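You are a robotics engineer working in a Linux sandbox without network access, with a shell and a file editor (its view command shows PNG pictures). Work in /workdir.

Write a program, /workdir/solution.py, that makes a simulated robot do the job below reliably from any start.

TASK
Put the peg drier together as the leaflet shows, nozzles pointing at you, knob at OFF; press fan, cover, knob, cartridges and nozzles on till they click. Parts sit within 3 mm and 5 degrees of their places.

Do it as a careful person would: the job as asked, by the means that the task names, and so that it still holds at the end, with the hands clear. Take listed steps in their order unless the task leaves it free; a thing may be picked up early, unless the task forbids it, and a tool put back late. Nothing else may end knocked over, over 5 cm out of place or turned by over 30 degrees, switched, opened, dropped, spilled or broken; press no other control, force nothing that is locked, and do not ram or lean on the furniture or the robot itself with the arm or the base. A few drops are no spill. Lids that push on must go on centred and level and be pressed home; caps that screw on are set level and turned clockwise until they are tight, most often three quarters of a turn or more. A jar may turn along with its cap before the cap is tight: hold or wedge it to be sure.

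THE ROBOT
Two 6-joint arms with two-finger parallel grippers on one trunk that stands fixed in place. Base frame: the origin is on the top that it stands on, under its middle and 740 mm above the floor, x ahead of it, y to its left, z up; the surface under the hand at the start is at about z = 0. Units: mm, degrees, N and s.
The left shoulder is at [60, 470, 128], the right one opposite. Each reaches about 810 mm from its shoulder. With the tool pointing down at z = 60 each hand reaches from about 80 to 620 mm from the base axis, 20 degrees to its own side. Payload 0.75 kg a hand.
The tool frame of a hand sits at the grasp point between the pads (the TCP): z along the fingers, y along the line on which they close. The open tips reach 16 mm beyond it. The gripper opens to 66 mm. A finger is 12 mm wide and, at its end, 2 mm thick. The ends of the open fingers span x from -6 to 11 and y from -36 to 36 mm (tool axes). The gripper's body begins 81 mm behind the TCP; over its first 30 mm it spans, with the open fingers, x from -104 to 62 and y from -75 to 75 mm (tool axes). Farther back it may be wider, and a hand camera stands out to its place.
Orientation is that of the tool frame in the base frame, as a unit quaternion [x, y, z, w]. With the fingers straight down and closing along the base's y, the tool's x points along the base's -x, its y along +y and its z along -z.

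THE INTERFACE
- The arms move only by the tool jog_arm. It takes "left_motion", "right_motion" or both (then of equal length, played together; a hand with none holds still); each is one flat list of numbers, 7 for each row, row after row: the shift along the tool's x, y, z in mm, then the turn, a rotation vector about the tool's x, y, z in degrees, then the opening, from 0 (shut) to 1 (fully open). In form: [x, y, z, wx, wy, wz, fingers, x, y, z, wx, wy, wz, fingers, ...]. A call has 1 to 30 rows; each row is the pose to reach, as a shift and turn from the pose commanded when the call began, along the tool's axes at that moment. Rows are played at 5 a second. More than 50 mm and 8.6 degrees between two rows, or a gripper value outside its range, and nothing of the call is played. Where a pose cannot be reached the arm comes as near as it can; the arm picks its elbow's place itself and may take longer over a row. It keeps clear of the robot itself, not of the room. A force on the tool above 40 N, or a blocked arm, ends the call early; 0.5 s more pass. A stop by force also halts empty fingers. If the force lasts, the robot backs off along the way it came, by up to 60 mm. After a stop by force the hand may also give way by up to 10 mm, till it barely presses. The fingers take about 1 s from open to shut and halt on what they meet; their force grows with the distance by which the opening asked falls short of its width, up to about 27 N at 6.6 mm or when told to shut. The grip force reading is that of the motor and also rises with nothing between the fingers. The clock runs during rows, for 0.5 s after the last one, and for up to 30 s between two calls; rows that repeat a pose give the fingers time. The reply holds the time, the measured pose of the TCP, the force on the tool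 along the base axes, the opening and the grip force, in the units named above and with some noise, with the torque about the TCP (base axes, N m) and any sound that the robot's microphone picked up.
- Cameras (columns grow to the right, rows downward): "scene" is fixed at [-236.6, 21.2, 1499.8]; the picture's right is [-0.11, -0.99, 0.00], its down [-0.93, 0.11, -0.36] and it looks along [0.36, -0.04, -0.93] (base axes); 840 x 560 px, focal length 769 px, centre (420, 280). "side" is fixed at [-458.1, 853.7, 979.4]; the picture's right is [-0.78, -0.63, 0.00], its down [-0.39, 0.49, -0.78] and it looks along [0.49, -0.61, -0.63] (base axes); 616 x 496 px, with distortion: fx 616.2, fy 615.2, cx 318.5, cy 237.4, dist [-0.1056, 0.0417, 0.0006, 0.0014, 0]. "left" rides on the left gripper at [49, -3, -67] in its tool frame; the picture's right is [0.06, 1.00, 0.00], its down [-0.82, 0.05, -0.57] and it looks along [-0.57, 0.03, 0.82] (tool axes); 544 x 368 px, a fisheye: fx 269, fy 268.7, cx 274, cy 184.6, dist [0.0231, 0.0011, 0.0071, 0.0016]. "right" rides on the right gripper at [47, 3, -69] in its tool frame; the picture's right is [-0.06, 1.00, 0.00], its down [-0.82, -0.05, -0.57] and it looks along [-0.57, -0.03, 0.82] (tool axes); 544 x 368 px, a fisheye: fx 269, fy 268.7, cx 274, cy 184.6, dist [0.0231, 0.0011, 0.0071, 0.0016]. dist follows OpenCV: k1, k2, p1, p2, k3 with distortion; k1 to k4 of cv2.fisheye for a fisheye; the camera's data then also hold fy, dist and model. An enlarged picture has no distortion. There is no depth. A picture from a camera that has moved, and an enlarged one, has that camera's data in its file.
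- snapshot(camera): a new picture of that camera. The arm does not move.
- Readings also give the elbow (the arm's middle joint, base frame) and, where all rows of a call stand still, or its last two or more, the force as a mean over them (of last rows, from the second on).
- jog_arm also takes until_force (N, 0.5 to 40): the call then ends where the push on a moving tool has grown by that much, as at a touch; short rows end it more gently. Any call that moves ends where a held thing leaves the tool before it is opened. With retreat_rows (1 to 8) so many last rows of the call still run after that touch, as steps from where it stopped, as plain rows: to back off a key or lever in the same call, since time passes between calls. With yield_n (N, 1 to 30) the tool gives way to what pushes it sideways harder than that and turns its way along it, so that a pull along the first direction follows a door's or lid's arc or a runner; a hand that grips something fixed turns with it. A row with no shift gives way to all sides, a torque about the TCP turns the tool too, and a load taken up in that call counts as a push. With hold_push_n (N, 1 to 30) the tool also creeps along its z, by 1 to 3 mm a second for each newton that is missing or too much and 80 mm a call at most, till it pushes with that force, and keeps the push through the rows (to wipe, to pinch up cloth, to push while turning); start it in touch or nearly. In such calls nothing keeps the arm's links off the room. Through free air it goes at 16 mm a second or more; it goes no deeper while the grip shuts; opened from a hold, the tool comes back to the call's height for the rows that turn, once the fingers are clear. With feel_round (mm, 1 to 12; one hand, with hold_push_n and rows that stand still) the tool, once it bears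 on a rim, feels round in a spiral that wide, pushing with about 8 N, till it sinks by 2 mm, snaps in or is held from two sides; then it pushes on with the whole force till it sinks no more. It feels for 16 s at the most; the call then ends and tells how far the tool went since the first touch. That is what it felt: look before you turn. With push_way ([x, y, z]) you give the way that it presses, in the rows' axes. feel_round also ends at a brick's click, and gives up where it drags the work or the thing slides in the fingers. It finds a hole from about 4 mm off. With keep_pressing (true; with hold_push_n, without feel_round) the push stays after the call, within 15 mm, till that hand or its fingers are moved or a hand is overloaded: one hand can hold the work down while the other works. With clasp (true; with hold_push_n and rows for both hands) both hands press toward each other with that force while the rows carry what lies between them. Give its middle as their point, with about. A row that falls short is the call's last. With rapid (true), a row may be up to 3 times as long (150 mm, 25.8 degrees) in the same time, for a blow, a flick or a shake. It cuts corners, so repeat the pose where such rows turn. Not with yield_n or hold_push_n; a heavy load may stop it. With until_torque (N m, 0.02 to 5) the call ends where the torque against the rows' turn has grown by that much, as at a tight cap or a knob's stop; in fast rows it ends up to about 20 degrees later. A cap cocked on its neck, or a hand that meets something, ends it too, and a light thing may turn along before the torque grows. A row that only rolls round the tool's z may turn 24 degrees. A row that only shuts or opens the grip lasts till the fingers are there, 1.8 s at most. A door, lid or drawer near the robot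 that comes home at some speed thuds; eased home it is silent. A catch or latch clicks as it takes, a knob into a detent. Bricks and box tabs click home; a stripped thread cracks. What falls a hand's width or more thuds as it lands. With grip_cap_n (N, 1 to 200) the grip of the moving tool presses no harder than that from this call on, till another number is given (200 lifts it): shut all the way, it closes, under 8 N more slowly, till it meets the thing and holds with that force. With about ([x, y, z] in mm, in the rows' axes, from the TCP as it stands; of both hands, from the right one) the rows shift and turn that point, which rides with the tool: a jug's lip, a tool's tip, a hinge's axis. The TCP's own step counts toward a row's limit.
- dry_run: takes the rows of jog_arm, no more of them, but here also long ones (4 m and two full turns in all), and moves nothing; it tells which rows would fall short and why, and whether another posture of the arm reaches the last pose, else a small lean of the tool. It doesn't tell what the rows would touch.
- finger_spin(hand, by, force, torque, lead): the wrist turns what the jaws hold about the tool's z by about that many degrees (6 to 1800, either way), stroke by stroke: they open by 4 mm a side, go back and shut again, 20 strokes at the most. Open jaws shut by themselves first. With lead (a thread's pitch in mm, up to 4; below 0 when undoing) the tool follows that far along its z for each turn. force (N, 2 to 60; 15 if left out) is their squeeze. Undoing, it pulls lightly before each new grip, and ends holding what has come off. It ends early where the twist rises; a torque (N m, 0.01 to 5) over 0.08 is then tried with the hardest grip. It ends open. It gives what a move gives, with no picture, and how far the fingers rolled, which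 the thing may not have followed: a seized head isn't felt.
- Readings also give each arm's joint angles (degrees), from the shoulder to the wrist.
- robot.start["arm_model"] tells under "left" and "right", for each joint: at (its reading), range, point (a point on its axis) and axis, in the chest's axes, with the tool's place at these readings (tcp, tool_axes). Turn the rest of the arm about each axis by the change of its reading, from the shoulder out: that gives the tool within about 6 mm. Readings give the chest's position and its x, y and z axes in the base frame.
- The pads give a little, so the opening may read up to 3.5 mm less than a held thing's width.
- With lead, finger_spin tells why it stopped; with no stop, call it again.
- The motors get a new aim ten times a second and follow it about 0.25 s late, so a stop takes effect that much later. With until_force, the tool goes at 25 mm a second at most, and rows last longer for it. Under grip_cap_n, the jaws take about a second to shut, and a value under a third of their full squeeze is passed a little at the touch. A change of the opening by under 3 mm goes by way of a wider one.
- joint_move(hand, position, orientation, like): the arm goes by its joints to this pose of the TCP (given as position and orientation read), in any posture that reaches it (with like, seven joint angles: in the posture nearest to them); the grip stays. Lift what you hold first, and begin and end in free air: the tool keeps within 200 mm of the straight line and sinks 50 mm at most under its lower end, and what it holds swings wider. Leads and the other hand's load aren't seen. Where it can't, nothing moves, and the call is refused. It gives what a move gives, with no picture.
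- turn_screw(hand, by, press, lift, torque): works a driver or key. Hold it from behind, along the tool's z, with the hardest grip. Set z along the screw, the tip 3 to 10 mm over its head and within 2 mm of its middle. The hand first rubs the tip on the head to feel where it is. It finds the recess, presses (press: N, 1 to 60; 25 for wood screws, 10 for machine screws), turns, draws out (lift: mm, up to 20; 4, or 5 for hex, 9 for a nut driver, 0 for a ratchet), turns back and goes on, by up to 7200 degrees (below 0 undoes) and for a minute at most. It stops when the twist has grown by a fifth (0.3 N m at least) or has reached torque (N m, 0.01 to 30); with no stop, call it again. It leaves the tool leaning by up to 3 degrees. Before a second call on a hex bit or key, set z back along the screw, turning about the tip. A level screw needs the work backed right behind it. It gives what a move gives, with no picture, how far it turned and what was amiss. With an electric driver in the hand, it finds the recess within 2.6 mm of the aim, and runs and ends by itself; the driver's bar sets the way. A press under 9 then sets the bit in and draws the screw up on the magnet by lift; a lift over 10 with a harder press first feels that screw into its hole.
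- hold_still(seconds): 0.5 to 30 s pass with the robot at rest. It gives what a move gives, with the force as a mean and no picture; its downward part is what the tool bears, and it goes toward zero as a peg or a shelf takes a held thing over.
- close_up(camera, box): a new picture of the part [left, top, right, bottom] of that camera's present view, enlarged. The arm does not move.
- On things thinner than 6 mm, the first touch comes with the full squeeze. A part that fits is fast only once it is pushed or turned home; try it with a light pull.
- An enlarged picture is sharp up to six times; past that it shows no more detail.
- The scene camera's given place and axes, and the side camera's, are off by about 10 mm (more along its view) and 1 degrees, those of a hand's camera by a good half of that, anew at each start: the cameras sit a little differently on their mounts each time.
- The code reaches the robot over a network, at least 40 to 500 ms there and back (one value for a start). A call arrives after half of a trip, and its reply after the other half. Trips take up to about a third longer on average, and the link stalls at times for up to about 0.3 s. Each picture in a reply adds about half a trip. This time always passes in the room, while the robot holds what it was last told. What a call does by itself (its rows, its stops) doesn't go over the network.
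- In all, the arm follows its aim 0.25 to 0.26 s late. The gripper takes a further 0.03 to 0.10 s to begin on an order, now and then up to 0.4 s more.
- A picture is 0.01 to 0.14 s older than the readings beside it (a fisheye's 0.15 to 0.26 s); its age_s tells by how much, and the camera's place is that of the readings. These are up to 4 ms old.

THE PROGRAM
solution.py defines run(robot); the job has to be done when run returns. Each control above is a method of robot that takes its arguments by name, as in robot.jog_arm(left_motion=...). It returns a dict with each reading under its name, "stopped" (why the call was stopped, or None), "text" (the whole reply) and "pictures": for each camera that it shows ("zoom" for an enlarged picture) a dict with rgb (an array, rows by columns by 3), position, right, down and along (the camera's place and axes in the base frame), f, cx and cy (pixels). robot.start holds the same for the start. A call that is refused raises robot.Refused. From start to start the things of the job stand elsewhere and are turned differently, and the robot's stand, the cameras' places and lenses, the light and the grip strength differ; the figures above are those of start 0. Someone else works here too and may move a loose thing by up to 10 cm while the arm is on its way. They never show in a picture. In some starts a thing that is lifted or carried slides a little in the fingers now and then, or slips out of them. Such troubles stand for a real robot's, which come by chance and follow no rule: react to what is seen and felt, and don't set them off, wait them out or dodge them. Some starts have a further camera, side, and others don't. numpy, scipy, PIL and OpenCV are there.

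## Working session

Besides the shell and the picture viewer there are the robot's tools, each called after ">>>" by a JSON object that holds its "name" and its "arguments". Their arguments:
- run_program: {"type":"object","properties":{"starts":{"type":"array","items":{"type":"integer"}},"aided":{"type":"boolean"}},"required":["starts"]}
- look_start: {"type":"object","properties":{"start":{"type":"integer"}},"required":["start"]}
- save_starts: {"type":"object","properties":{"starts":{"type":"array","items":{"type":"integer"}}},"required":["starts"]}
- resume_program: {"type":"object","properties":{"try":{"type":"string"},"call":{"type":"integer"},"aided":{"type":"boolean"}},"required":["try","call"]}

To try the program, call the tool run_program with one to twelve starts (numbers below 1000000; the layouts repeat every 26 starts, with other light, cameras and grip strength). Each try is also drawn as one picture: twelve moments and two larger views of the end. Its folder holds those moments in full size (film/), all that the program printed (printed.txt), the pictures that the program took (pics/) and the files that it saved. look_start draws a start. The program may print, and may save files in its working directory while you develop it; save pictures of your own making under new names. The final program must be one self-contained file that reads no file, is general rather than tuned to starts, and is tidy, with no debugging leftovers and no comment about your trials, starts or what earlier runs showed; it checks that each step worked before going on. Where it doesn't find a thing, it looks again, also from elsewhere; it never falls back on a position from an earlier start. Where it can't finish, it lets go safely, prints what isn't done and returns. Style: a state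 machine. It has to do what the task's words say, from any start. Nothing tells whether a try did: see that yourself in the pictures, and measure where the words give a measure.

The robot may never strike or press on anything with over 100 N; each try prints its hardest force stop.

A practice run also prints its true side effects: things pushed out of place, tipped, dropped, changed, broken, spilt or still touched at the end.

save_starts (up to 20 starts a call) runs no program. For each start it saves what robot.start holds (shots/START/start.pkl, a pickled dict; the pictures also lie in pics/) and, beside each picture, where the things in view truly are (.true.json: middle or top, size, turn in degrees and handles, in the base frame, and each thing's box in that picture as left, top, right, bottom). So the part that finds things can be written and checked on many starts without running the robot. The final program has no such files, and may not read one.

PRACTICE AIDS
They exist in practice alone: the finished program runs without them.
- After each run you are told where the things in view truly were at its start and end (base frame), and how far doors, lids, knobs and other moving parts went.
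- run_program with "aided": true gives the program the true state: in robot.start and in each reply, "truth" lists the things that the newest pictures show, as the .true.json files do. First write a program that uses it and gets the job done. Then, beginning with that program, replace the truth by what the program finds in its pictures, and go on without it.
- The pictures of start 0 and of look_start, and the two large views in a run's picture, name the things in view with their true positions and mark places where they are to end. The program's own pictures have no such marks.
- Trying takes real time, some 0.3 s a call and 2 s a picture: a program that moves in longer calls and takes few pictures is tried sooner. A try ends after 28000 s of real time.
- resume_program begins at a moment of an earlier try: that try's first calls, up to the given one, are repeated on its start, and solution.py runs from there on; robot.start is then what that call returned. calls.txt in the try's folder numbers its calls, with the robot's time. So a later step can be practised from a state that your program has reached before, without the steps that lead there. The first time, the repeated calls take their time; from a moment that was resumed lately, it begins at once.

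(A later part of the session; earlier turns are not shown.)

```bash
cd /workdir; cat src/a_geometry.py src/b_models.py
```

```text
"""Assembles the peg shoe drier with two soft arms, guided by the cameras.

The arms are first calibrated against the drier's base. Each part is then found by fitting its shape
to the edges in pictures, picked up, measured again in the hand, lined up with its seat, pressed home
and checked. Units are mm, degrees and N; a pose is a 4 x 4 matrix in the robot's base frame.
"""
import time
from contextlib import suppress
from dataclasses import dataclass, replace
from enum import Enum, auto
from itertools import product

import cv2
import numpy as np
from scipy.optimize import least_squares
from scipy.sparse.csgraph import dijkstra
from scipy.spatial import ConvexHull
from scipy.spatial.transform import Rotation


# ---------------------------------------------------------------- poses and convex bodies

X, Y, Z = 0, 1, 2
inv = np.linalg.inv


def norm(vectors):
    return np.linalg.norm(vectors, axis=-1)


def unit(vectors):
    return vectors / (norm(vectors)[..., None] + 1e-12)


def wrap(degrees, period=360):
    return (degrees + period / 2) % period - period / 2


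def shift(x=0.0, y=0.0, z=0.0):
    pose = np.tile(np.eye(4), np.broadcast(x, y, z).shape + (1, 1))
    pose[..., X, 3], pose[..., Y, 3], pose[..., Z, 3] = x, y, z
    return pose


def turn(axis, degrees):
    angle = np.radians(degrees)
    pose = np.tile(np.eye(4), np.shape(angle) + (1, 1))
    i, j = (axis + 1) % 3, (axis + 2) % 3
    pose[..., i, i] = pose[..., j, j] = np.cos(angle)
    pose[..., j, i], pose[..., i, j] = np.sin(angle), -np.sin(angle)
    return pose


def pose_of(motion):
    """The pose for a shift and a rotation vector, given as six numbers."""
    motion = np.asarray(motion, float)
    pose = shift(*motion.T[:3])
    pose[..., :3, :3] = Rotation.from_rotvec(motion[..., 3:], degrees=True).as_matrix()
    return pose


def motion_of(pose):
    spin = Rotation.from_matrix(pose[..., :3, :3]).as_rotvec(degrees=True)
    return np.concatenate([pose[..., :3, 3], spin], -1)


def carry(pose, points):
    return np.asarray(points) @ np.swapaxes(pose[..., :3, :3], -1, -2) + pose[..., None, :3, 3]


def place_of(pose):
    return pose[..., :3, 3]


def yaw_of(pose):
    return np.degrees(np.arctan2(pose[..., Y, X], pose[..., X, X]))


def tilt_of(pose):
    return np.degrees(np.arccos(np.clip(pose[..., Z, Z], -1, 1)))


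def level(pose, height):
    """The pose set upright at the given height."""
    return shift(pose[X, 3], pose[Y, 3], height) @ turn(Z, yaw_of(pose))


class Solid:
    """A convex body, kept as its corners and its bounding planes."""

    def __init__(self, corners, planes=None):
        self.corners = np.asarray(corners, float)
        if planes is None:
            planes = np.unique(ConvexHull(self.corners).equations.round(4), axis=0)
        self.planes = planes
        self.low, self.high = self.corners.min(0), self.corners.max(0)

    def at(self, pose):
        return Solid(carry(pose, self.corners), self.planes @ inv(pose))

    def grown(self, margin):
        middle = self.corners.mean(0)
        return Solid(self.corners + margin * np.sign(self.corners - middle), self.planes - [0, 0, 0, margin])

    def heights(self, points):
        """How far the points lie outside each of the planes."""
        return points @ self.planes[:, :3].T + self.planes[:, 3]

    def hides(self, eye, points, margin):
        """Which points lie behind this body, grown by the margin, as seen from the eye."""
        start, end = self.heights(eye) - margin, self.heights(points) - margin
        crossing = start / (start - end + 1e-12)
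        enter = np.where(start > 0, np.where(end < 0, crossing, np.inf), 0).max(1)
        leave = np.where((start <= 0) & (end > 0), crossing, 1).min(1)
        return enter < leave

    def beads(self):
        """Balls (x, y, z, radius) that fill the body's bounding box."""
        radius = (self.high - self.low).min() / 2
        counts = np.ceil((self.high - self.low - 2 * radius) / (1.3 * radius) + 0.8).astype(int)
        rows = [np.linspace(a + radius, b - radius, n) for a, b, n in zip(self.low, self.high, counts)]
        return np.array([(*centre, 1.25 * radius) for centre in product(*rows)])


def block(xs, ys, zs):
    return Solid(list(product(xs, ys, zs)))


def ring(radius, height=0.0, count=36):
    angle = (np.arange(count) + 0.3) * 2 * np.pi / count
    return np.stack([radius * np.cos(angle), radius * np.sin(angle), np.full(count, float(height))], 1)


def lathe(*profile):
    """The round body through the given (radius, height) pairs."""
    return Solid(np.vstack([ring(radius, height) for radius, height in profile]))


def clearance(centres, radii, solids, limit):
    """The least gap between each set of balls (..., n, 3) and the solids, up to the limit."""
    points = centres.reshape(-1, 3)
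    radii = np.broadcast_to(radii, centres.shape[:-1]).ravel()
    gaps = np.full(len(points), float(limit))
    reach = limit + radii.max()
    low, high = points.min(0) - reach, points.max(0) + reach
    for solid in solids:
        if (solid.high > low).all() and (solid.low < high).all():
            beyond = np.maximum(solid.low - points, points - solid.high)
            beyond = np.maximum(np.maximum(beyond[:, X], beyond[:, Y]), beyond[:, Z])
            near = np.flatnonzero(beyond - radii < gaps)
            distance = np.maximum(solid.heights(points[near]).max(1), beyond[near])
            gaps[near] = np.minimum(gaps[near], distance - radii[near])
    return gaps.reshape(centres.shape[:-1]).min(-1)


# ---------------------------------------------------------------- shapes of the parts

def mark(points, across, sight=(-1.0, 1.0)):
    """Edge points on an upward face: place, way from strong to weak, face normal and range of sight."""
    count = len(points)
    return np.hstack([points, across, np.tile([0, 0, 1.0], (count, 1)), np.tile(sight, (count, 1))])


def circle(x, y, z, radius, outward=1, sight=(-1.0, 1.0)):
    ways = ring(1.0, count=int(np.clip(2.5 * radius, 20, 44)))
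    return mark([x, y, z] + radius * ways, outward * ways, sight)


def rectangle(x, y, z, half_x, half_y, outward=1, sight=(-1.0, 1.0), spacing=2.5):
    points, ways = [], []
    for side, (depth, length) in enumerate([(half_x, half_y), (half_y, half_x)] * 2):
        pose = shift(x, y, z) @ turn(Z, 90 * side)
        along = np.linspace(-0.85, 0.85, max(2, int(2 * length / spacing))) * length
        points += [carry(pose, [(depth, a, 0) for a in along])]
        ways += [outward * pose[:3, X]] * len(along)
    return mark(np.vstack(points), np.array(ways), sight)


def posed(pose, marks):
    spin = pose[:3, :3].T
    return np.hstack([carry(pose, marks[:, :3]), marks[:, 3:6] @ spin, marks[:, 6:9] @ spin, marks[:, 9:]])


class Model:
    """A thing's shape, with its origin under its middle: convex bodies, and edges that show on them.

    `shade` names the picture channel in which the outline shows; `marks` maps channels to further edges.
    `period` is the turn after which it looks the same (0 if round). `lies` gives the ways it can lie on its
    side and `propped` the ways it may lean on something, each as a spin about its own axis and a tilt.
    """

    def __init__(self, name, shade, solids, period=360, lies=(), propped=(), **marks):
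        self.name, self.shade, self.solids, self.period = name, shade, solids, period
        self.marks = {channel: np.vstack(edges) for channel, edges in marks.items()}
        self.corners = np.vstack([solid.corners for solid in solids])
        low, high = self.corners.min(0), self.corners.max(0)
        self.middle, self.height, self.radius = (low + high) / 2, high[Z], norm(high - low) / 2
        self.beads = np.vstack([solid.beads() for solid in solids])
        self.rests = [self.resting(turn(Y, tilt) @ turn(Z, spin)) for spin, tilt in [(0, 0), *lies, *propped]]
        self.lies = self.rests[1:1 + len(lies)]

    def resting(self, pose, floor=0.0, place=(0, 0)):
        """The pose moved so that the thing touches the floor with its middle over the place."""
        x, y = place - carry(pose, [self.middle])[0, :2]
        return shift(x, y, floor - carry(pose, self.corners)[:, Z].min()) @ pose


def rounded_block(half_x, half_y, height, edge):
    cuts = [(a, b, c) for a, b, c in product((0, edge), repeat=3) if a + b + c == 2 * edge]
    return Solid([(i * (half_x - a), j * (half_y - b), height / 2 + k * (height / 2 - c))
                  for a, b, c in cuts for i, j, k in product((-1, 1), repeat=3)])


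def nozzle_model():
    """A cup that tapers along a curve to a mouth, which looks along -y."""
    ahead, heights, leans, radii = np.array([(0, 28, 0, 16.3), (0.9, 37.4, 11, 16.1), (3.6, 46.1, 23, 15.8),
                                             (8, 54, 34, 15.2), (13.9, 61.3, 43, 14.4), (21.4, 68.3, 50, 13.3),
                                             (30.2, 75.2, 54, 12)]).T
    poses = shift(0, -ahead, heights) @ turn(X, leans)
    rings = [carry(pose, ring(radius, count=24)) for pose, radius in zip(poses, radii)]
    solids = [lathe((16.9, 0), (16.9, 28.5))] + [Solid(np.vstack(pair)) for pair in zip(rings, rings[1:])]
    return Model("nozzle", "orange", solids, lies=[(11, 90), (169, 90), (270, 105)],
                 bright=[posed(poses[-1], circle(0, 0, -0.1, 8.95, -1))])


DECK = 62.0
SOCKETS = [(-120, 50), (-120, -50), (120, 50), (120, -50)]
BAYS = [(-58.1, -4.5), (58.1, -4.5)]
WELL, PIN = (0, 45), (0, -52)
LABELS = np.array([(-30.5, -52, 0), (30.5, -52, 0), (0, -82.5, 0), (0, -21, 0)])


def base_model():
    """The base, with its origin on the deck and its front toward -y."""
    far, near = (0.2, 1), (-1, -0.25)
    solids = [block((-160, 160), (-95, 95), (-DECK, 0)), lathe((3, 0), (3, 10)).at(shift(*PIN))]
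    edges = [rectangle(0, 0, 0, 160, 95, -1, (0.02, 1), 6), circle(*WELL, 0, 26.2, -1, far)]
    for x, y in SOCKETS:
        solids += [lathe((16.5, 0), (16.5, 7)).at(shift(x, y))]
        edges += [circle(x, y, 7, 16.5, 1, far), circle(x, y, 7, 13.3, -1, far), circle(x, y, 0, 16.5, -1, near)]
    for x, y in BAYS:
        solids += [block((x - 12, x + 12), (y - 18.5, y + 18.5), (0, 14))]
        edges += [rectangle(x, y, 14, 12, 18.5, 1, far, 4), rectangle(x, y, 14, 9.5, 15.5, -1, far, 4),
                  rectangle(x, y, 0, 12, 18.5, -1, near, 4)]
    return Model("base", None, solids, bright=edges)


def leaflet_model():
    """The leaflet on its wedge, with its origin under its lower edge."""
    face = shift(z=1) @ turn(X, 60)
    wedge = Solid([(x, y, z) for x in (-212, 212) for y, z in ((0, 0), (152, 265), (190, 265), (190, 0))])
    cells = np.array([(x, 184.5, 0) for x in range(-95, 200, 8)])
    prints = [rectangle(101, 45.5, 0, 57.5, 34.3, -1, spacing=5), mark(cells, np.tile([0, 1, 0], (len(cells), 1)))]
    return Model("leaflet", None, [wedge], any=[posed(face, rectangle(0, 152, 0, 211.5, 152, spacing=12))],
                 bright=[posed(face, marks) for marks in prints])


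def rack_model():
    places = (-90, -30, 30, 90)
    solids = [block((-120, 120), (-70, 73), (0, 8)), block((-120, 120), (13, 73), (8, 32))]
    solids += [lathe((11.5, 8), (11.5, 24)).at(shift(x, -40)) for x in places]
    return Model("rack", "wood", solids, bright=[circle(x, 43, 32, 14, -1) for x in places])


TABLE = Model("table", None, [block((-400, 400), (-600, 600), (-40, 0))],
              bright=[rectangle(0, 0, 0, 400, 600, spacing=12)])
LEAFLET, RACK, BASE = leaflet_model(), rack_model(), base_model()
FAN = Model("fan", "red", [lathe((21, 0), (21, 2.4)), lathe((6.9, 2.4), (6.9, 31), (6.2, 32))], 0, [(0, 116)])
FILTER = Model("filter", "any", [lathe((25.5, 0), (25.5, 26))], 0, [(0, 90)],
               bright=[circle(0, 0, 26, 10.8), circle(0, 0, 26, 25.5, -1)])
COVER = Model("cover", "teal", [lathe((29.5, 0), (29.5, 23.3), (28.2, 24.4))], 0, [(0, 90)],
              bright=[circle(0, 0, 25, r + 1.15 * way, -way) for r in (6.9, 11.9, 16.9, 21.9) for way in (-1, 1)])
CARTRIDGE = Model("cartridge", "green", [rounded_block(9, 15, 40, 1.0)], 180, [(0, 90), (90, 90)],
                  bright=[posed(turn(Z, side) @ turn(X, 90), rectangle(0, z, 9, 10.5, 1.05, -1, (-0.7, 0.7)))
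                          for side in (90, 270) for z in (21.3, 25.7, 30.0, 34.4)])
KNOB = Model("knob", "orange", [lathe((16, 0), (16, 13), (14.9, 18.6), (13.6, 19.8))], 360, [(0, 90)],
             orange=[rectangle(0, 8.3, 20, 1.65, 6.3, -1, spacing=0.8)])
TRAY = Model("tray", "teal", [block((-29, 29), (-85, 85), (0, 16))], 180,
             teal=[circle(0, y, 2, 17.3, -1) for y in (-50, 50)])
TUBE = Model("tube", "any", [lathe((12, 0), (13, 1.5), (13, 27)), lathe((21, 27), (21, 30)),
                             lathe((15, 30), (15, 145)), lathe((13, 145), (13, 160.2), (11, 162.5))],
             0, [(0, 93)], [(0, 65), (0, 115)], bright=[circle(0, 0, 163, 9.3, -1)])
NOZZLE = nozzle_model()


@dataclass(eq=False)
class Thing:
    model: Model
    pose: np.ndarray
    examined: bool = False

    def solids(self):
        return [solid.at(self.pose) for solid in self.model.solids]

    @property
    def middle(self):
        return carry(self.pose, [self.model.middle])[0]

    @property
    def upright(self):
        return tilt_of(self.pose) < 10

    @property
    def corners(self):
        return carry(self.pose, self.model.corners)


def solids_of(things):
    return [solid for thing in things for solid in thing.solids()]


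@dataclass(eq=False)
class Seat:
    """A part's place on the base; `entry` is how far above it the part first meets something."""
    model: Model
    pose: np.ndarray
    entry: float
    clicks: bool
    filled: bool = False


def leaflet_steps():
    """The seats in the leaflet's order, grouped into steps within which the order is free."""
    return [[Seat(FAN, shift(*WELL, -20), 20, True)],
            [Seat(FILTER, shift(*WELL, -7), 7, False)],
            [Seat(COVER, shift(*WELL), 19, True)],
            [Seat(CARTRIDGE, shift(*bay), 14, True) for bay in BAYS],
            [Seat(KNOB, shift(*PIN), 10, True)],
            [Seat(TRAY, shift(x), 7, False) for x in (-120, 120)],
            [Seat(TUBE, shift(*socket, -20), 27, False) for socket in SOCKETS],
            [Seat(NOZZLE, shift(*socket, 125), 18, True) for socket in SOCKETS]]
```

```bash
cd /workdir; cat src/c_vision.py src/g_calibration.py
```

```text
# ---------------------------------------------------------------- fitting shapes to pictures

HUES = {"orange": (0.86, 0.51), "red": (1.0, 0.04), "green": (-0.7, 0.71), "teal": (-0.99, -0.1),
        "wood": (0.61, 0.79)}


def camera_pose(picture):
    axes = np.stack([picture["right"], picture["down"], picture["along"]], 1)
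    pose = shift(*picture["position"])
    pose[:3, :3] = Rotation.from_matrix(axes).as_matrix()
    return pose


def white_of(picture):
    """The colour of the bright grey surfaces, which fill most of any wide picture."""
    pixels = picture["rgb"][::4, ::4].reshape(-1, 3).astype(np.float32)
    grey = pixels.mean(1)
    return np.median(pixels[(grey >= np.percentile(grey, 60)) & (grey <= np.percentile(grey, 90))], 0)


def sample(image, pixels):
    x, y = pixels.astype(np.float32).transpose(2, 0, 1)
    return cv2.remap(image, x, y, cv2.INTER_LINEAR, borderMode=cv2.BORDER_CONSTANT)


class View:
    """An undistorted picture, the pose of its camera, and the bodies that may block its sight."""

    def __init__(self, rgb, f, centre, pose, screens=()):
        self.rgb, self.f, self.centre, self.pose, self.screens = rgb, f, centre, pose, list(screens)
        self.size, self.channels = np.array(rgb.shape[1::-1]), {}
        self.known = cv2.erode(np.uint8(rgb[..., 0] > 0), np.ones((7, 7)), borderValue=0)

    @classmethod
    def of(cls, picture, pose, white):
        rgb = picture["rgb"].astype(np.float32) / white
        rgb = (cv2.GaussianBlur(rgb, (0, 0), 0.8) + 1e-3) * picture.get("known", 1)
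        return cls(rgb, picture["f"], np.array([picture["cx"], picture["cy"]]) - 0.5, pose)

    def part(self, pixels, border, shrink=1.0):
        """The part of the view that holds the pixels, made smaller by a factor."""
        low, high = np.floor(pixels.min(0) - border), np.ceil(pixels.max(0) + border)
        rgb = cv2.warpAffine(self.rgb, np.column_stack([np.eye(2), -low]), (high - low).astype(int),
                             flags=cv2.INTER_NEAREST)
        rgb = cv2.resize(rgb, None, fx=shrink, fy=shrink, interpolation=cv2.INTER_AREA)
        return View(rgb, self.f * shrink, (self.centre - low + 0.5) * shrink - 0.5, self.pose, self.screens)

    @property
    def eye(self):
        return place_of(self.pose)

    def depths(self, points):
        return np.maximum((points - self.eye) @ self.pose[:3, Z], 1.0)

    def pixels(self, points):
        return (points - self.eye) @ self.pose[:3, :2] * (self.f / self.depths(points))[..., None] + self.centre

    def shows(self, points):
        return sample(self.known, self.pixels(points)[None])[0] > 0

    def scale_at(self, point):
        """The size of a pixel there."""
        return self.depths(point) / self.f

    def point_at(self, pixel, height):
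        """Where the line of sight through a pixel reaches the given height."""
        ray = self.pose[:3, :3] @ np.append((pixel - self.centre) / self.f, 1)
        return self.eye + ray * (height - self.eye[Z]) / min(ray[Z], -1e-3)

    def channel(self, name):
        """How strongly each pixel shows one of the hues, or else its brightness."""
        if name not in self.channels:
            red, green, blue = cv2.split(self.rgb)
            grey = (red + green + blue) / 3
            if name in HUES:
                u, v = HUES[name]
                along, across = (red - green) * u + (green - blue) * v, (red - green) * v - (green - blue) * u
                self.channels[name] = np.clip((along - 2 * np.abs(across)) / (grey + 0.1), 0, 0.7)
            else:
                self.channels[name] = np.log(grey + 0.15)
        return self.channels[name]

    def silhouette(self, solids, border=0):
        """The pixels that the solids cover, and those within a border."""
        cover = np.zeros(self.size[::-1], np.uint8)
        for solid in solids:
            if self.depths(solid.corners).min() > 1:
                hull = cv2.convexHull(np.int32(self.pixels(solid.corners).clip(-1e5, 1e5) * 16))
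                cv2.fillConvexPoly(cover, hull, 1, shift=4)
        return cv2.dilate(cover, np.ones((2 * int(border) + 1,) * 2)) > 0

    def hidden(self, points, solids, margin):
        """Which of the points lie behind any of the solids."""
        near = points + unit(self.eye - points) * (1 + 2 * max(margin, 0))
        low, high = np.minimum(points.min(0), self.eye) - margin, np.maximum(points.max(0), self.eye) + margin
        hidden = np.zeros(len(points), bool)
        for solid in solids:
            if (solid.high > low).all() and (solid.low < high).all():
                size = norm(solid.high - solid.low) / 2 + 2 * abs(margin)
                close = norm(np.cross((solid.high + solid.low) / 2 - self.eye, unit(near - self.eye))) < size
                hidden[close] |= solid.hides(self.eye, near[close], margin)
        return hidden


def outline(view, model, pose):
    """Evenly spaced points on a thing's outline, and the outline's normals there."""
    cover = np.zeros(view.size[::-1], np.uint8)
    spacing = norm(np.ptp(view.pixels(carry(pose, model.corners)).clip(0, view.size), axis=0)) / 70 + 0.5
    points, tangents = [], []
    for solid in model.solids:
        corners = carry(pose, solid.corners)
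        pixels = view.pixels(corners).clip(-1e4, 1e4)
        order = cv2.convexHull(pixels.astype(np.float32), returnPoints=False)[:, 0]
        cv2.fillConvexPoly(cover, (pixels[order] * 16).astype(np.int32), 1, shift=4)
        order = np.append(order, order[0])
        corners = corners[order]
        sides = np.diff(corners, axis=0)
        ends = np.append(0, norm(np.diff(pixels[order], axis=0)).cumsum())
        stations = np.arange(0.5, ends[-1], max(spacing, ends[-1] / 400))
        index = np.searchsorted(ends, stations) - 1
        points += [corners[index] + sides[index] * ((stations - ends[index]) / np.diff(ends)[index])[:, None]]
        tangents += [sides[index]]
    points = np.vstack(points)
    normals = unit(np.cross(np.vstack(tangents), points - view.eye))
    outside = view.pixels(points) + 2 * unit(normals @ view.pose[:3, :2])
    free = sample(cover, outside[None])[0] == 0
    return points[free], normals[free]


def edges_of(view, model, pose, screened=True):
    """Yields the edges that should show, for each channel, as points and normals from strong to weak."""
    sets = [(model.shade, *outline(view, model, pose))] if model.shade else []
    for channel, marks in model.marks.items():
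        points, across, facing, sight = np.hsplit(posed(pose, marks), [3, 6, 9])
        back = unit(view.eye - points)
        lean = (back * across).sum(1)
        seen = ((back * facing).sum(1) > 0.25) & (lean >= sight[:, 0]) & (lean <= sight[:, 1])
        sets += [(channel, points[seen], unit(np.cross(np.cross(facing, across), back))[seen])]
    for channel, points, normals in sets:
        seen = view.shows(points) if screened and len(points) else np.ones(len(points), bool)
        if screened and seen.any():
            seen[seen] = ~view.hidden(points[seen], view.screens, 1.5)
        if seen.any():
            yield channel, points[seen], normals[seen]


def match_edges(view, model, pose, reach):
    """For each edge point: place, normal, offset to the edge in the picture, its strength and mm per pixel."""
    matches = [np.zeros((0, 9))]
    for channel, points, normals in edges_of(view, model, pose):
        ways = normals @ view.pose[:3, :2]
        scales = view.scale_at(points) * norm(ways)
        span = int(np.clip(reach / np.median(scales), 3, 60))
        steps = np.arange(-span - 2, span + 3)
        pixels = view.pixels(points)[:, None] + unit(ways)[:, None] * steps[:, None]
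        profile = sample(view.channel(channel), pixels.clip(0, view.size - 1))
        drop = profile[:, :-2] - profile[:, 2:]
        if channel == "any":
            drop = np.abs(drop)
        before, peak, after = drop[:, :-2], drop[:, 1:-1], drop[:, 2:]
        steps = steps[2:-2]
        merit = np.sqrt(peak.clip(0)) * np.exp(-0.5 * (steps / (0.7 * span)) ** 2) * (peak >= before) * (peak >= after)
        best = np.arange(len(points)), merit.argmax(1)
        bend = np.minimum(before[best] - 2 * peak[best] + after[best], -1e-6)
        offsets = (steps[best[1]] + (0.5 * (before[best] - after[best]) / bend).clip(-0.5, 0.5)) * scales
        strength = (peak[best] / (0.08 if channel in HUES else 0.05) - 0.25).clip(0, 1) * (merit[best] > 0)
        matches += [np.column_stack([points, normals, offsets, strength, scales])]
    return np.vstack(matches)


def converge(views, model, pivot, local, spread, reach, motion):
    """Matches edges and corrects the pose in turn, within an ever shorter reach."""
    prior, pose, agreement = np.diag(1 / spread ** 2), pivot @ pose_of(motion) @ local, 0.0
    for width in [*np.geomspace(reach, 1.0, 2 + int(np.log2(reach) * 1.5)), 1.0]:
        matches = np.vstack([match_edges(view, model, pose, width) for view in views])
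        if len(matches) < 12:
            return pose, 0.0
        points, normals, (offsets, strength, scales) = matches[:, :3], matches[:, 3:6], matches[:, 6:].T
        normals = normals @ pivot[:3, :3]
        slopes = np.hstack([normals, np.radians(np.cross(carry(inv(pivot), points) - motion[:3], normals))])
        noise = np.hypot(0.15, 0.4 * scales)
        trust = strength / noise ** 2 * min(1.0, 40 * len(views) / len(matches))
        step = np.zeros(6)
        for slack in (1.0, 0.5, 0.3, 0.2):
            weights = trust / (1 + ((slopes @ step - offsets) / np.maximum(slack * width, 1.5 * noise)) ** 2) ** 2
            step = np.linalg.solve(slopes.T * weights @ slopes + prior, slopes.T @ (weights * offsets) - prior @ motion)
        motion = motion + step
        pose = pivot @ pose_of(motion) @ local
        agreement = np.mean(strength * (np.abs(slopes @ step - offsets) < np.hypot(0.5, scales)))
    return pose, agreement


def best_of(fits):
    return max(fits, key=lambda entry: entry[1])


def fit(views, model, pose, spread, reach, pivot=None, tries=5):
    """Moves a pose till the model's edges lie on those in the views; gives it, and the share that do.

    `spread` tells how far the pose may be off along and about the axes of `pivot`, which is upright and in
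    the thing's middle if left out. Edges are first sought within `reach`, from up to `tries` first guesses.
    """
    if pivot is None:
        pivot = shift(*carry(pose, [model.middle])[0])
    spread, best = np.asarray(spread, float), (pose, 0.0)
    scatter = np.minimum(spread, [reach] * 3 + [np.degrees(reach / model.radius)] * 3)
    guesses = np.vstack([np.zeros(6), np.random.default_rng(0).normal(size=(tries - 1, 6)) * scatter * 0.7])
    for guess in guesses:
        best = best_of([best, converge(views, model, pivot, inv(pivot) @ pose, spread, reach, guess)])
        if best[1] > 0.93:
            break
    return best


def doubled(ways):
    """Directions in a picture with their angles doubled, so that opposite ones become the same."""
    x, y = ways[..., X], ways[..., Y]
    return np.stack([x * x - y * y, 2 * x * y], -1) / (np.hypot(x, y)[..., None] + 1e-6)


def search(view, model, poses, radius, blanks=()):
    """Slides each pose over the table, up to `radius`, to where it fits best; gives them best first.

    Edges that lie on any of the solids in `blanks` do not count.
    """
    middles = carry(poses, [model.middle])[:, 0]
    scale = view.scale_at(middles[0])
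    shrink = min(1.0, scale / np.clip(model.radius / 40, 0.8, 2.5))
    span = int(radius / scale * shrink) + 1
    corners = view.pixels(carry(poses, model.corners[::1 + len(model.corners) // 60])).reshape(-1, 2)
    small = view.part(corners.clip(-view.size / 2, 1.5 * view.size), (span + 4) / shrink, shrink)
    counted, fields, ranked = small.known & ~small.silhouette(blanks, 2), {}, []
    for pose, middle in zip(poses, middles):
        scores, count = np.zeros((2 * span + 1,) * 2), 0
        for channel, points, normals in edges_of(small, model, pose, screened=False):
            if channel not in fields:
                slope = np.dstack(np.gradient(cv2.GaussianBlur(small.channel(channel), (0, 0), 0.8))[::-1])
                fall = -slope * (counted / (norm(slope) + 0.025))[..., None]
                fields[channel] = np.float32(doubled(fall) if channel == "any" else fall)
            stencil = np.zeros((*(small.size[::-1] - 2 * span), 2), np.float32)
            ways = unit(normals @ view.pose[:3, :2])
            x, y = (small.pixels(points).round() - span).clip(0, small.size - 2 * span - 1).astype(int).T
            np.add.at(stencil, (y, x), doubled(ways) if channel == "any" else ways)
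            scores, count = scores + cv2.matchTemplate(fields[channel], stencil, cv2.TM_CCORR), count + len(points)
        _, best, _, slide = cv2.minMaxLoc(scores)
        moved = small.point_at(small.pixels(middle) + slide - span, middle[Z])
        ranked += [(best / (count + 20), shift(*(moved - middle)) @ pose)]
    return [pose for _, pose in sorted(ranked, key=lambda entry: -entry[0])]


# ---------------------------------------------------------------- calibration against the base

def calibration_postures(arm, target, solids, count=7):
    """Postures that see the target and differ from one another as much as they can."""
    options = np.vstack([viewpoints(arm, target, distance, solids, 29)[0] for distance in (260, 320)])
    options = options[(slack(options) > 12) & (np.abs(options[:, 3]) < 70)]
    if len(options) < count:
        raise Setback(f"the {arm.side} arm cannot look at the base")
    chosen = [np.median(options, 0)]
    for _ in range(count):
        chosen += [options[norm((options[:, None] - np.array(chosen)) * [2, 2, 1, 1, 1.5, 0.5]).min(1).argmax()]]
    return sorted(chosen[1:], key=lambda joints: joints[5])


def adjust(sightings, base):
    """Corrects the arms and the base's pose till the sightings agree; gives the misfit of each in mm.

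    `sightings` holds for each arm a list of its joint readings, each with the base's pose as the camera saw it.
    """
    start = base.pose

    def misfits(values):
        base.pose, errors = start @ shift(*values[:2]) @ turn(Z, values[2]), []
        for (arm, seen), (offsets, mount, foot) in zip(sightings.items(), values[3:].reshape(-1, 3, 6)):
            arm.offsets, arm.mount, arm.foot = offsets, pose_of(mount), arm.nominal @ pose_of(foot)
            joints, poses = map(np.array, zip(*seen))
            errors += [motion_of(inv(base.pose) @ arm.tool_at(joints + offsets) @ arm.camera @ poses)]
        return np.vstack(errors) * [1, 1, 1, 3.5, 3.5, 3.5]

    spread = np.array([40, 40, 6] + [2, 2, 2, 2, 2, 2, 5, 5, 7, 0.6, 0.6, 0.6, 4, 4, 2, 0.3, 0.3, 0.01] * len(sightings))
    best = least_squares(lambda values: np.append(misfits(values) / 0.35, values / spread), np.zeros(len(spread)),
                         loss="soft_l1", x_scale=spread, max_nfev=25)
    return norm(misfits(best.x))
```

```bash
cd /workdir; cat src/d_arm.py
```

```text
# ---------------------------------------------------------------- the arms

SHOULDERS = {"left": (60, 470, 128), "right": (60, -470, 128)}
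ELBOW, FOREARM, HAND = (59.55, 0, 300), 300.0, 199.8
LOWEST = np.array([-110, -70, 20, -150, 10, -168.0])
HIGHEST = np.array([110, 66, 160, 150, 120, 168.0])
STOWED = np.array([0, -12, 38, 0, 30, 0.0])
SAG = np.array([0, -0.8, -0.45, 0, -0.07, 0])
FRICTION = np.array([0.17, 0.65, 0.45, 0.1, 0.17, 0.1])
LEAST_REVERSAL = np.array([0.06, 0.3, 0.3, 0.25, 0.25, 0.2])
STIFFNESS = np.array([1100, 6900, 5900, 1200, 1300, 1000.0])
FULL_OPENING = 66.0
PAD = 10.0

FINGER = np.array([[16, -2, 8, 0, 2], [-42, -24, 24, 5, 27], [-56, -29, 27, 7, 27], [-74, -21, 18, 7, 27.0]])
UPPER_ARM = [block((-25, 25), (-25, 25), (130, 315))]
LOWER_ARM = [block((-45, 45), (-48, 48), (-30, 100)), block((-28, 28), (-28, 28), (90, 180)),
             block((-45, 45), (-48, 48), (170, 330))]
GRIPPER = [block((-22, 28), (-76, 76), (-105, -72)), block((-40, 14), (-24, 24), (-135, -85)),
           block((-118, -62), (-23, 23), (-138, -93)), block((-65, -40), (-15, 15), (-135, -110)),
           block((38, 64), (-16, 16), (-98, -72)), block((-35, 35), (-40, 40), (-220, -135))]
LINK_BEADS = [np.vstack([solid.beads() for solid in link]) + [0, 0, 0, 4] for link in (UPPER_ARM, LOWER_ARM, GRIPPER)]


def finger_points(opening, way):
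    """Points on the surface of one finger; FINGER holds its sections as z, x from, x to, y from, y to."""
    heights = np.array([16, 10, 2, -8, -19, -30, -42, -56, -74])
    sections = np.array([np.interp(-heights, -FINGER[:, 0], column) for column in FINGER.T]).T
    return np.array([(x, way * (opening / 2 + y), z) for z, x0, x1, y0, y1 in sections
                     for x in (x0, (x0 + x1) / 2, x1) for y in (y0, y1)])


def hand_beads(opening):
    points = np.vstack([finger_points(opening, way) for way in (-1, 1)])
    return np.vstack([LINK_BEADS[2], np.column_stack([points, np.zeros(len(points))])])


def links(foot, joints):
    """The poses of upper arm, forearm and tool."""
    waist, shoulder, elbow, roll, pitch, spin = np.moveaxis(joints, -1, 0)
    upper = foot @ turn(Z, waist) @ turn(Y, shoulder)
    lower = upper @ shift(*ELBOW) @ turn(Y, elbow)
    return upper, lower, lower @ shift(z=FOREARM) @ turn(Z, roll) @ turn(Y, pitch) @ turn(Z, spin) @ shift(z=HAND)


def solve(foot, tool):
    """The joint angles for tool poses; not a number where the arm is too short."""
    tool = inv(foot) @ tool
    x, y, z = np.moveaxis(place_of(tool) - HAND * tool[..., :3, Z], -1, 0)
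    upper, crook, out = norm(np.array(ELBOW)), np.arctan2(ELBOW[X], ELBOW[Z]), np.hypot(x, y)
    cosine = (out ** 2 + z ** 2 - upper ** 2 - FOREARM ** 2) / (2 * upper * FOREARM)
    bend = np.arccos(np.where(np.abs(cosine) <= 1, cosine, np.nan))
    lean = np.arctan2(out, z) - np.arctan2(FOREARM * np.sin(bend), upper + FOREARM * np.cos(bend))
    waist, shoulder, elbow = np.degrees([np.arctan2(y, x), lean - crook, bend + crook])
    wrist = turn(Y, -shoulder - elbow) @ turn(Z, -waist) @ tool
    roll, spin = np.arctan2(wrist[..., Y, Z], wrist[..., X, Z]), np.arctan2(wrist[..., Z, Y], -wrist[..., Z, X])
    return np.stack([waist, shoulder, elbow, np.degrees(roll), tilt_of(wrist), np.degrees(spin)], -1)


def slack(joints):
    """How far the joints are from a limit, or the wrist from the waist's axis; negative if not allowed."""
    wrist_out = np.sin(np.radians(joints[..., 1] + 11)) + np.sin(np.radians(joints[..., 1] + joints[..., 2]))
    room = np.minimum(np.minimum(joints - LOWEST, HIGHEST - joints).min(-1), 100 * (wrist_out - 0.3))
    return np.nan_to_num(room, nan=-99.0)


def sweep(turns):
    """About how far any point of the arm moves at the most when the joints turn by these angles."""
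    return np.radians(np.abs(turns)) @ [500, 500, 400, 180, 200, 100]


def between(start, end, spacing):
    return np.linspace(start, end, 2 + int(sweep(end - start) / spacing))


class Setback(Exception):
    """A step did not work; the job looks again and plans anew."""


class Arm:
    """One arm with its gripper and camera.

    `reading`, `aim` and commands are in the robot's own terms; `joints` and `tool` are corrected by the
    calibration, which is `foot`, `offsets` and `mount`.
    """

    def __init__(self, robot, side):
        self.robot, self.side = robot, side
        self.nominal = self.foot = shift(*SHOULDERS[side])
        self.offsets, self.mount = np.zeros(6), np.eye(4)
        self.held, self.grasp, self.grip = None, None, 1.0
        self.ways, self.clicked = np.zeros(6), False
        self.note(robot.start)
        self.aim = self.reading
        self.lens = robot.start["pictures"][side]
        self.white, self.bracket = white_of(self.lens), inv(self.reading) @ camera_pose(self.lens)

    def note(self, reply):
        self.reading = shift(*reply[f"{self.side}_position"])
        self.reading[:3, :3] = Rotation.from_quat(reply[f"{self.side}_orientation"]).as_matrix()
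        self.opening, self.angles = reply[f"{self.side}_opening"], reply[f"{self.side}_joint angles"]
        self.clicked |= any(sound in reply["text"] for sound in ("snap", "click"))

    def solve(self, tool):
        return solve(self.foot, tool)

    def tool_at(self, joints):
        return links(self.foot, joints)[2]

    @property
    def joints(self):
        return solve(self.nominal, self.reading) + self.offsets

    @property
    def command(self):
        return solve(self.nominal, self.aim) + self.offsets

    @property
    def tool(self):
        return self.tool_at(self.joints)

    @property
    def camera(self):
        """The camera's pose in the tool frame."""
        return self.bracket @ self.mount

    @property
    def carried(self):
        """The held part, where it is now."""
        return Thing(self.held.model, self.tool @ self.grasp)

    def slopes(self, point):
        """How a point of the tool moves with each joint, in mm a degree."""
        places = carry(self.tool_at(self.joints + 0.01 * np.eye(7, 6)), [point])[:, 0]
        return (places[:6] - places[6]).T / 0.01

    def fingers(self):
        return [Solid(finger_points(self.opening, way)).at(self.tool) for way in (-1, 1)]

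    def solids(self, joints=None):
        poses = links(self.foot, self.joints if joints is None else joints)
        fingers = [Solid(finger_points(self.opening, way)) for way in (-1, 1)]
        return [solid.at(pose) for link, pose in zip((UPPER_ARM, LOWER_ARM, GRIPPER + fingers), poses) for solid in link]

    def gaps(self, joints, solids, opening=None, load=None, limit=30):
        """The room round the arm in each of the postures, with the beads of a load given in the tool frame."""
        hand = hand_beads(self.opening if opening is None else opening)
        beads = [*LINK_BEADS[:2], hand if load is None else np.vstack([hand, load])]
        centres = np.concatenate([carry(pose, b[:, :3]) for pose, b in zip(links(self.foot, joints), beads)], -2)
        return clearance(centres, np.concatenate([b[:, 3] for b in beads]), solids, limit)

    def load(self):
        if self.held is None:
            return None
        beads = self.held.model.beads
        return np.column_stack([carry(self.grasp, beads[:, :3]), beads[:, 3]])

    def pixels(self, points):
        """Where the hand's camera shows points that are given in the tool frame."""
        local = carry(inv(self.camera), points)
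        angles = np.arctan2(norm(local[:, :2]), local[:, Z])[:, None]
        return unit(local[:, :2]) * angles * self.lens["f"] + [self.lens["cx"], self.lens["cy"]]

    def sees(self, points, solids):
        """Which points the hand's camera sees past the solids; both are given in the tool frame."""
        pixels, size = self.pixels(points), np.array(self.lens["rgb"].shape[1::-1])
        hidden = np.any([solid.hides(place_of(self.camera), points, 2) for solid in solids], 0)
        return ((pixels > 15) & (pixels < size - 15)).all(1) & ~hidden

    def look(self, points):
        """An enlarged picture that holds the given points, taken once the arm has come to rest."""
        time.sleep(0.5)
        picture = close_up(self.robot, self.side, self.pixels(carry(inv(self.tool), points)))
        self.reading = camera_pose(picture) @ inv(self.bracket)
        view = View.of(picture, self.tool @ self.camera, self.white)
        view.screens = self.fingers()
        return view

    def rows(self, commands):
        """The rows of a call that commands these postures."""
        poses = links(self.nominal, np.asarray(commands) - self.offsets)[2]
        return poses, np.column_stack([motion_of(inv(self.aim) @ poses), np.full(len(poses), self.grip)])

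    def jog(self, commands):
        jog_together({self: commands})

    def take_aim(self):
        """Makes sure of the commanded pose, which the readings do not tell."""
        turned = Rotation.from_matrix(self.aim[:3, :3]).as_quat().tolist()
        self.note(self.robot.joint_move(hand=self.side, position=place_of(self.aim).tolist(), orientation=turned,
                                        like=self.angles))

    def lead(self, path):
        """Commands for a row of postures, each ahead by what gravity and friction take."""
        commands, last = [], self.joints
        for joints in path:
            self.ways = np.where(np.abs(joints - last) > 0.1, np.sign(joints - last), self.ways)
            commands, last = commands + [joints + SAG + self.ways * FRICTION], joints
        return commands

    def play(self, commands):
        """Plays commanded postures, adding rows where a step is too long for one."""
        rows = [self.command]
        for end in commands:
            tools = self.tool_at(np.linspace(rows[-1], end, 11))
            steps = 10 * motion_of(inv(tools[:-1]) @ tools[1:])
            count = 1 + int(max(norm(steps[:, :3]).max() / 47, norm(steps[:, 3:]).max() / 8.2))
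            rows += list(np.linspace(rows[-1], end, count + 1)[1:])
        rows = np.array(rows[1:])
        while len(rows):
            count = np.sum(np.maximum.accumulate(norm(self.rows(rows[:30])[1][:, 3:6])) < 165)
            self.jog(rows[:count])
            rows = rows[count:]

    def follow(self, path):
        """Takes the joints through the postures in free air."""
        self.play(self.lead(path))
        if np.abs(self.command - self.joints - SAG).max() > 1.6:
            self.take_aim()
        if np.abs(path[-1] - self.joints).max() > 5:
            raise Setback(f"the {self.side} arm did not get where it was sent")

    def line(self, goal, step=15.0):
        """Moves the tool straight to the goal, by `step` mm a row."""
        start = self.tool
        motion = motion_of(inv(start) @ goal)
        count = 1 + int(max(norm(motion[:3]), 4 * norm(motion[3:])) / step)
        path = self.solve(start @ pose_of(motion * np.linspace(0, 1, count + 1)[1:, None]))
        if slack(path).min() < -4:
            raise Setback(f"the {self.side} arm cannot follow a line")
        self.play(self.lead(path))

    def ease(self, goal, point, run_up=0.0, step=5.0):
        """A short move that puts a point of the tool in its place, sparing the joints small reversals.

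        `run_up` keeps the waist short by so many degrees, so that the next move finds it under way.
        """
        joints, command, slopes = self.joints, self.command, self.slopes(point)
        steps = self.solve(goal) - [run_up, 0, 0, 0, 0, 0] - joints
        if not np.abs(steps).max() < 45:
            raise Setback(f"the {self.side} arm cannot reach its aim")
        idle = np.abs(steps) < np.where(np.sign(steps) == self.ways, 0.03, LEAST_REVERSAL)
        missing, free = slopes @ (steps * idle), slopes * ~idle
        steps = steps * ~idle + np.linalg.solve(free.T @ free + np.eye(6), free.T @ missing)
        kept = np.clip(command - joints, SAG - FRICTION - 0.4, SAG + FRICTION + 0.4)
        lead = np.where(np.sign(steps) == self.ways, kept, SAG + np.sign(steps) * FRICTION)
        self.ways = np.where(idle, self.ways, np.sign(steps))
        shares = np.linspace(0, 1, 2 + int(norm(slopes @ steps) / step))[1:, None]
        self.play(np.where(idle, command, joints + lead + shares * steps))

    def miss(self, goal, point):
        """How far a point of the tool is from where it would be at the goal."""
        return (carry(self.tool, [point]) - carry(goal, [point]))[0]

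    def settle(self, goal, point, way, tolerance):
        """Eases to the goal till a point of the tool is on the line through it along the way."""
        for _ in range(5):
            self.ease(goal, point)
            miss = self.miss(goal, point)
            if norm(np.cross(miss, way)) < tolerance and abs(miss @ way) < 2.5:
                break

    def press(self, goal, point, force):
        """Commands what it takes to bear straight down at a point of the tool, with the tool at the goal."""
        torques = -force * np.degrees(self.slopes(point)[Z])
        loaded = np.abs(torques) > 30 * abs(force)
        self.ways = np.where(loaded, np.sign(torques), self.ways)
        command = self.solve(goal) + SAG + loaded * self.ways * FRICTION
        if not np.abs(command - self.joints).max() < 45:
            raise Setback(f"the {self.side} arm cannot reach its aim")
        command += torques / STIFFNESS
        count = 2 + int(norm(self.slopes(point) @ (command - self.command)) / 4)
        self.play(np.linspace(self.command, command, count + 1)[1:])

    def relax(self):
        """Takes back any push, leaving the tool where it is."""
        self.play([self.joints + SAG])

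    def route(self, goal, solids):
        """The shortest way to a posture, over a few in between; it may be narrow only near its ends."""
        start, load = self.joints, self.load()
        ends = np.array([start, goal])
        end_gaps = self.gaps(ends, solids, load=load) - 2
        lifts = [end - [0, lift, 0, 0, 0, 0] for end in (start, goal) for lift in (8, 18, 35)]
        random = np.random.default_rng(0)
        for count, widening in ((0, 0.15), (40, 0.15), (120, 0.07), (120, 0)):
            mixes = start + random.uniform(size=(count, 6)) * (goal - start)
            mixes += random.normal(size=(count, 6)) * [15, 15, 20, 15, 20, 15] - [0, 15, 10, 0, 0, 0]
            stops = np.vstack([lifts, mixes])
            stops = np.vstack([start, goal, stops[(self.gaps(stops, solids, load=load) > 10) & (slack(stops) > 0)]])
            lengths, checked = norm((stops[:, None] - stops) * [1, 1, 1, 0.5, 0.5, 0.3]) + 10, set()
            for _ in range(150):
                total, before = dijkstra(lengths, indices=0, return_predecessors=True)
                if np.isinf(total[1]):
                    break
                order = [1]
                while order[0] != 0:
                    order.insert(0, before[order[0]])
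                for a, b in set(zip(order, order[1:])) - checked:
                    way = between(stops[a], stops[b], 20)
                    need = (end_gaps + widening * sweep(way[:, None] - ends)).min(1).clip(None, 22)
                    if (self.gaps(way, solids, load=load) < need).any():
                        lengths[a, b] = lengths[b, a] = 0
                        break
                    checked.add((a, b))
                else:
                    return stops[order]
        raise Setback(f"no clear way for the {self.side} arm")

    def travel(self, goal, solids):
        """Moves to a posture by a clear way, starting and stopping gently."""
        if slack(goal) < -4:
            raise Setback(f"the {self.side} arm cannot reach its aim")
        stops = self.route(goal, solids)
        dense = np.vstack([between(a, b, 8) for a, b in zip(stops, stops[1:])])
        poses = self.tool_at(dense)
        steps = motion_of(inv(poses[:-1]) @ poses[1:])
        paces = np.maximum(norm(steps[:, :3]) / 36, norm(steps[:, 3:]) / 7)
        clock = np.append(0, np.maximum(paces, np.abs(np.diff(dense, axis=0)).max(1) / 9).cumsum())
        count = int(clock[-1]) + 3
        speeds = np.minimum(1, np.minimum(np.arange(1, count + 1), np.arange(count, 0, -1)) / 3)
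        times = speeds.cumsum() / speeds.sum() * clock[-1]
        self.follow(np.array([np.interp(times, clock, column) for column in dense.T]).T)

    def back_off(self, solids):
        """Draws the hand out of a tight place, straight up or along the fingers."""
        options = np.array([shift(z=50) @ self.tool] + ([] if self.held else [self.tool @ shift(z=-50)]))
        options = options[slack(self.solve(options)) > -4]
        if len(options) and self.gaps(self.joints[None], solids, load=self.load())[0] < 12:
            self.line(options[self.gaps(self.solve(options), solids, load=self.load()).argmax()], 8)

        self.grip = float(np.clip(opening / FULL_OPENING, 0, 1))
        self.jog([self.command] * 2)


def jog_together(commands):
    """Plays commanded postures for one arm, or as many for each of both, in one call."""
    plans = {arm: arm.rows(postures) for arm, postures in commands.items()}
    motions = {f"{arm.side}_motion": rows.ravel().round(3).tolist() for arm, (_, rows) in plans.items()}
    reply = next(iter(plans)).robot.jog_arm(**motions)
    for arm, (poses, _) in plans.items():
        arm.note(reply)
        arm.aim = arm.reading if reply["stopped"] else poses[-1]
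    if reply["stopped"]:
        raise Setback(reply["stopped"])
    if "out of reach" in reply["text"]:
        raise Setback("a pose was out of reach")


def close_up(robot, camera, pixels):
    """An enlarged picture of the part of a camera's view that holds the given pixels."""
    size = np.array(robot.start["pictures"][camera]["rgb"].shape[1::-1])
    low, high = pixels.min(0).clip(0, size - 60), pixels.max(0).clip(60, size)
    spare = np.maximum(60 - (high - low), 0) / 2
    box = np.append(low - spare, high + spare).round().astype(int).tolist()
    return robot.close_up(camera=camera, box=box)["pictures"]["zoom"]


def scene_view(robot, scale=0.8):
    """Enlarged pictures of the table from the scene camera, joined into one that looks straight down."""
    wide = robot.start["pictures"]["scene"]
    camera = View.of(wide, camera_pose(wide), white_of(wide))
    space = block((-130, 780), (-680, 640), (0, 170)).corners
    ground = np.array([camera.eye + (corner - camera.eye) * camera.eye[Z] / (camera.eye - corner)[Z] for corner in space])
    left, far, size = ground[:, Y].max(), ground[:, X].max(), (np.ptp(ground, axis=0)[[Y, X]] / scale).astype(int)
    grid = np.mgrid[:size[1], :size[0]].astype(np.float32) * scale
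    spots = camera.pixels(np.dstack([far - grid[0], left - grid[1], 0 * grid[0]]))
    pixels = camera.pixels(space).clip(0, camera.size)
    zoom = np.clip(camera.depths(np.array([300, 0, 0])) / camera.f / scale, 1.5, 3.5)
    counts = np.ceil(np.ptp(pixels, axis=0) / camera.size * zoom - 0.2).astype(int)
    cuts = [np.linspace(low, high, count + 1) for low, high, count in zip(pixels.min(0), pixels.max(0), counts)]
    rgb = sample(wide["rgb"], spots) * 0
    for (x0, x1), (y0, y1) in product(*(zip(cut, cut[1:]) for cut in cuts)):
        inside = cv2.inRange(spots, (x0 - 0.5, y0 - 0.5), (x1 - 0.5, y1 - 0.5)) > 0
        if inside.mean() > 0.002:
            tile = close_up(robot, "scene", np.array([(x0 - 3, y0 - 3), (x1 + 3, y1 + 3)]))
            within = (spots[inside] - camera.centre) * tile["f"] / camera.f + [tile["cx"] - 0.5, tile["cy"] - 0.5]
            full = np.zeros_like(spots)
            full[inside] = within
            rgb[inside] = sample(tile["rgb"], full)[inside]
    picture = {"rgb": rgb, "known": rgb.any(2, keepdims=True), "f": camera.eye[Z] / scale,
               "cx": (left - camera.eye[Y]) / scale + 0.5, "cy": (far - camera.eye[X]) / scale + 0.5}
    return View.of(picture, shift(*camera.eye) @ turn(Z, -90) @ turn(X, 180), white_of(wide))
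```

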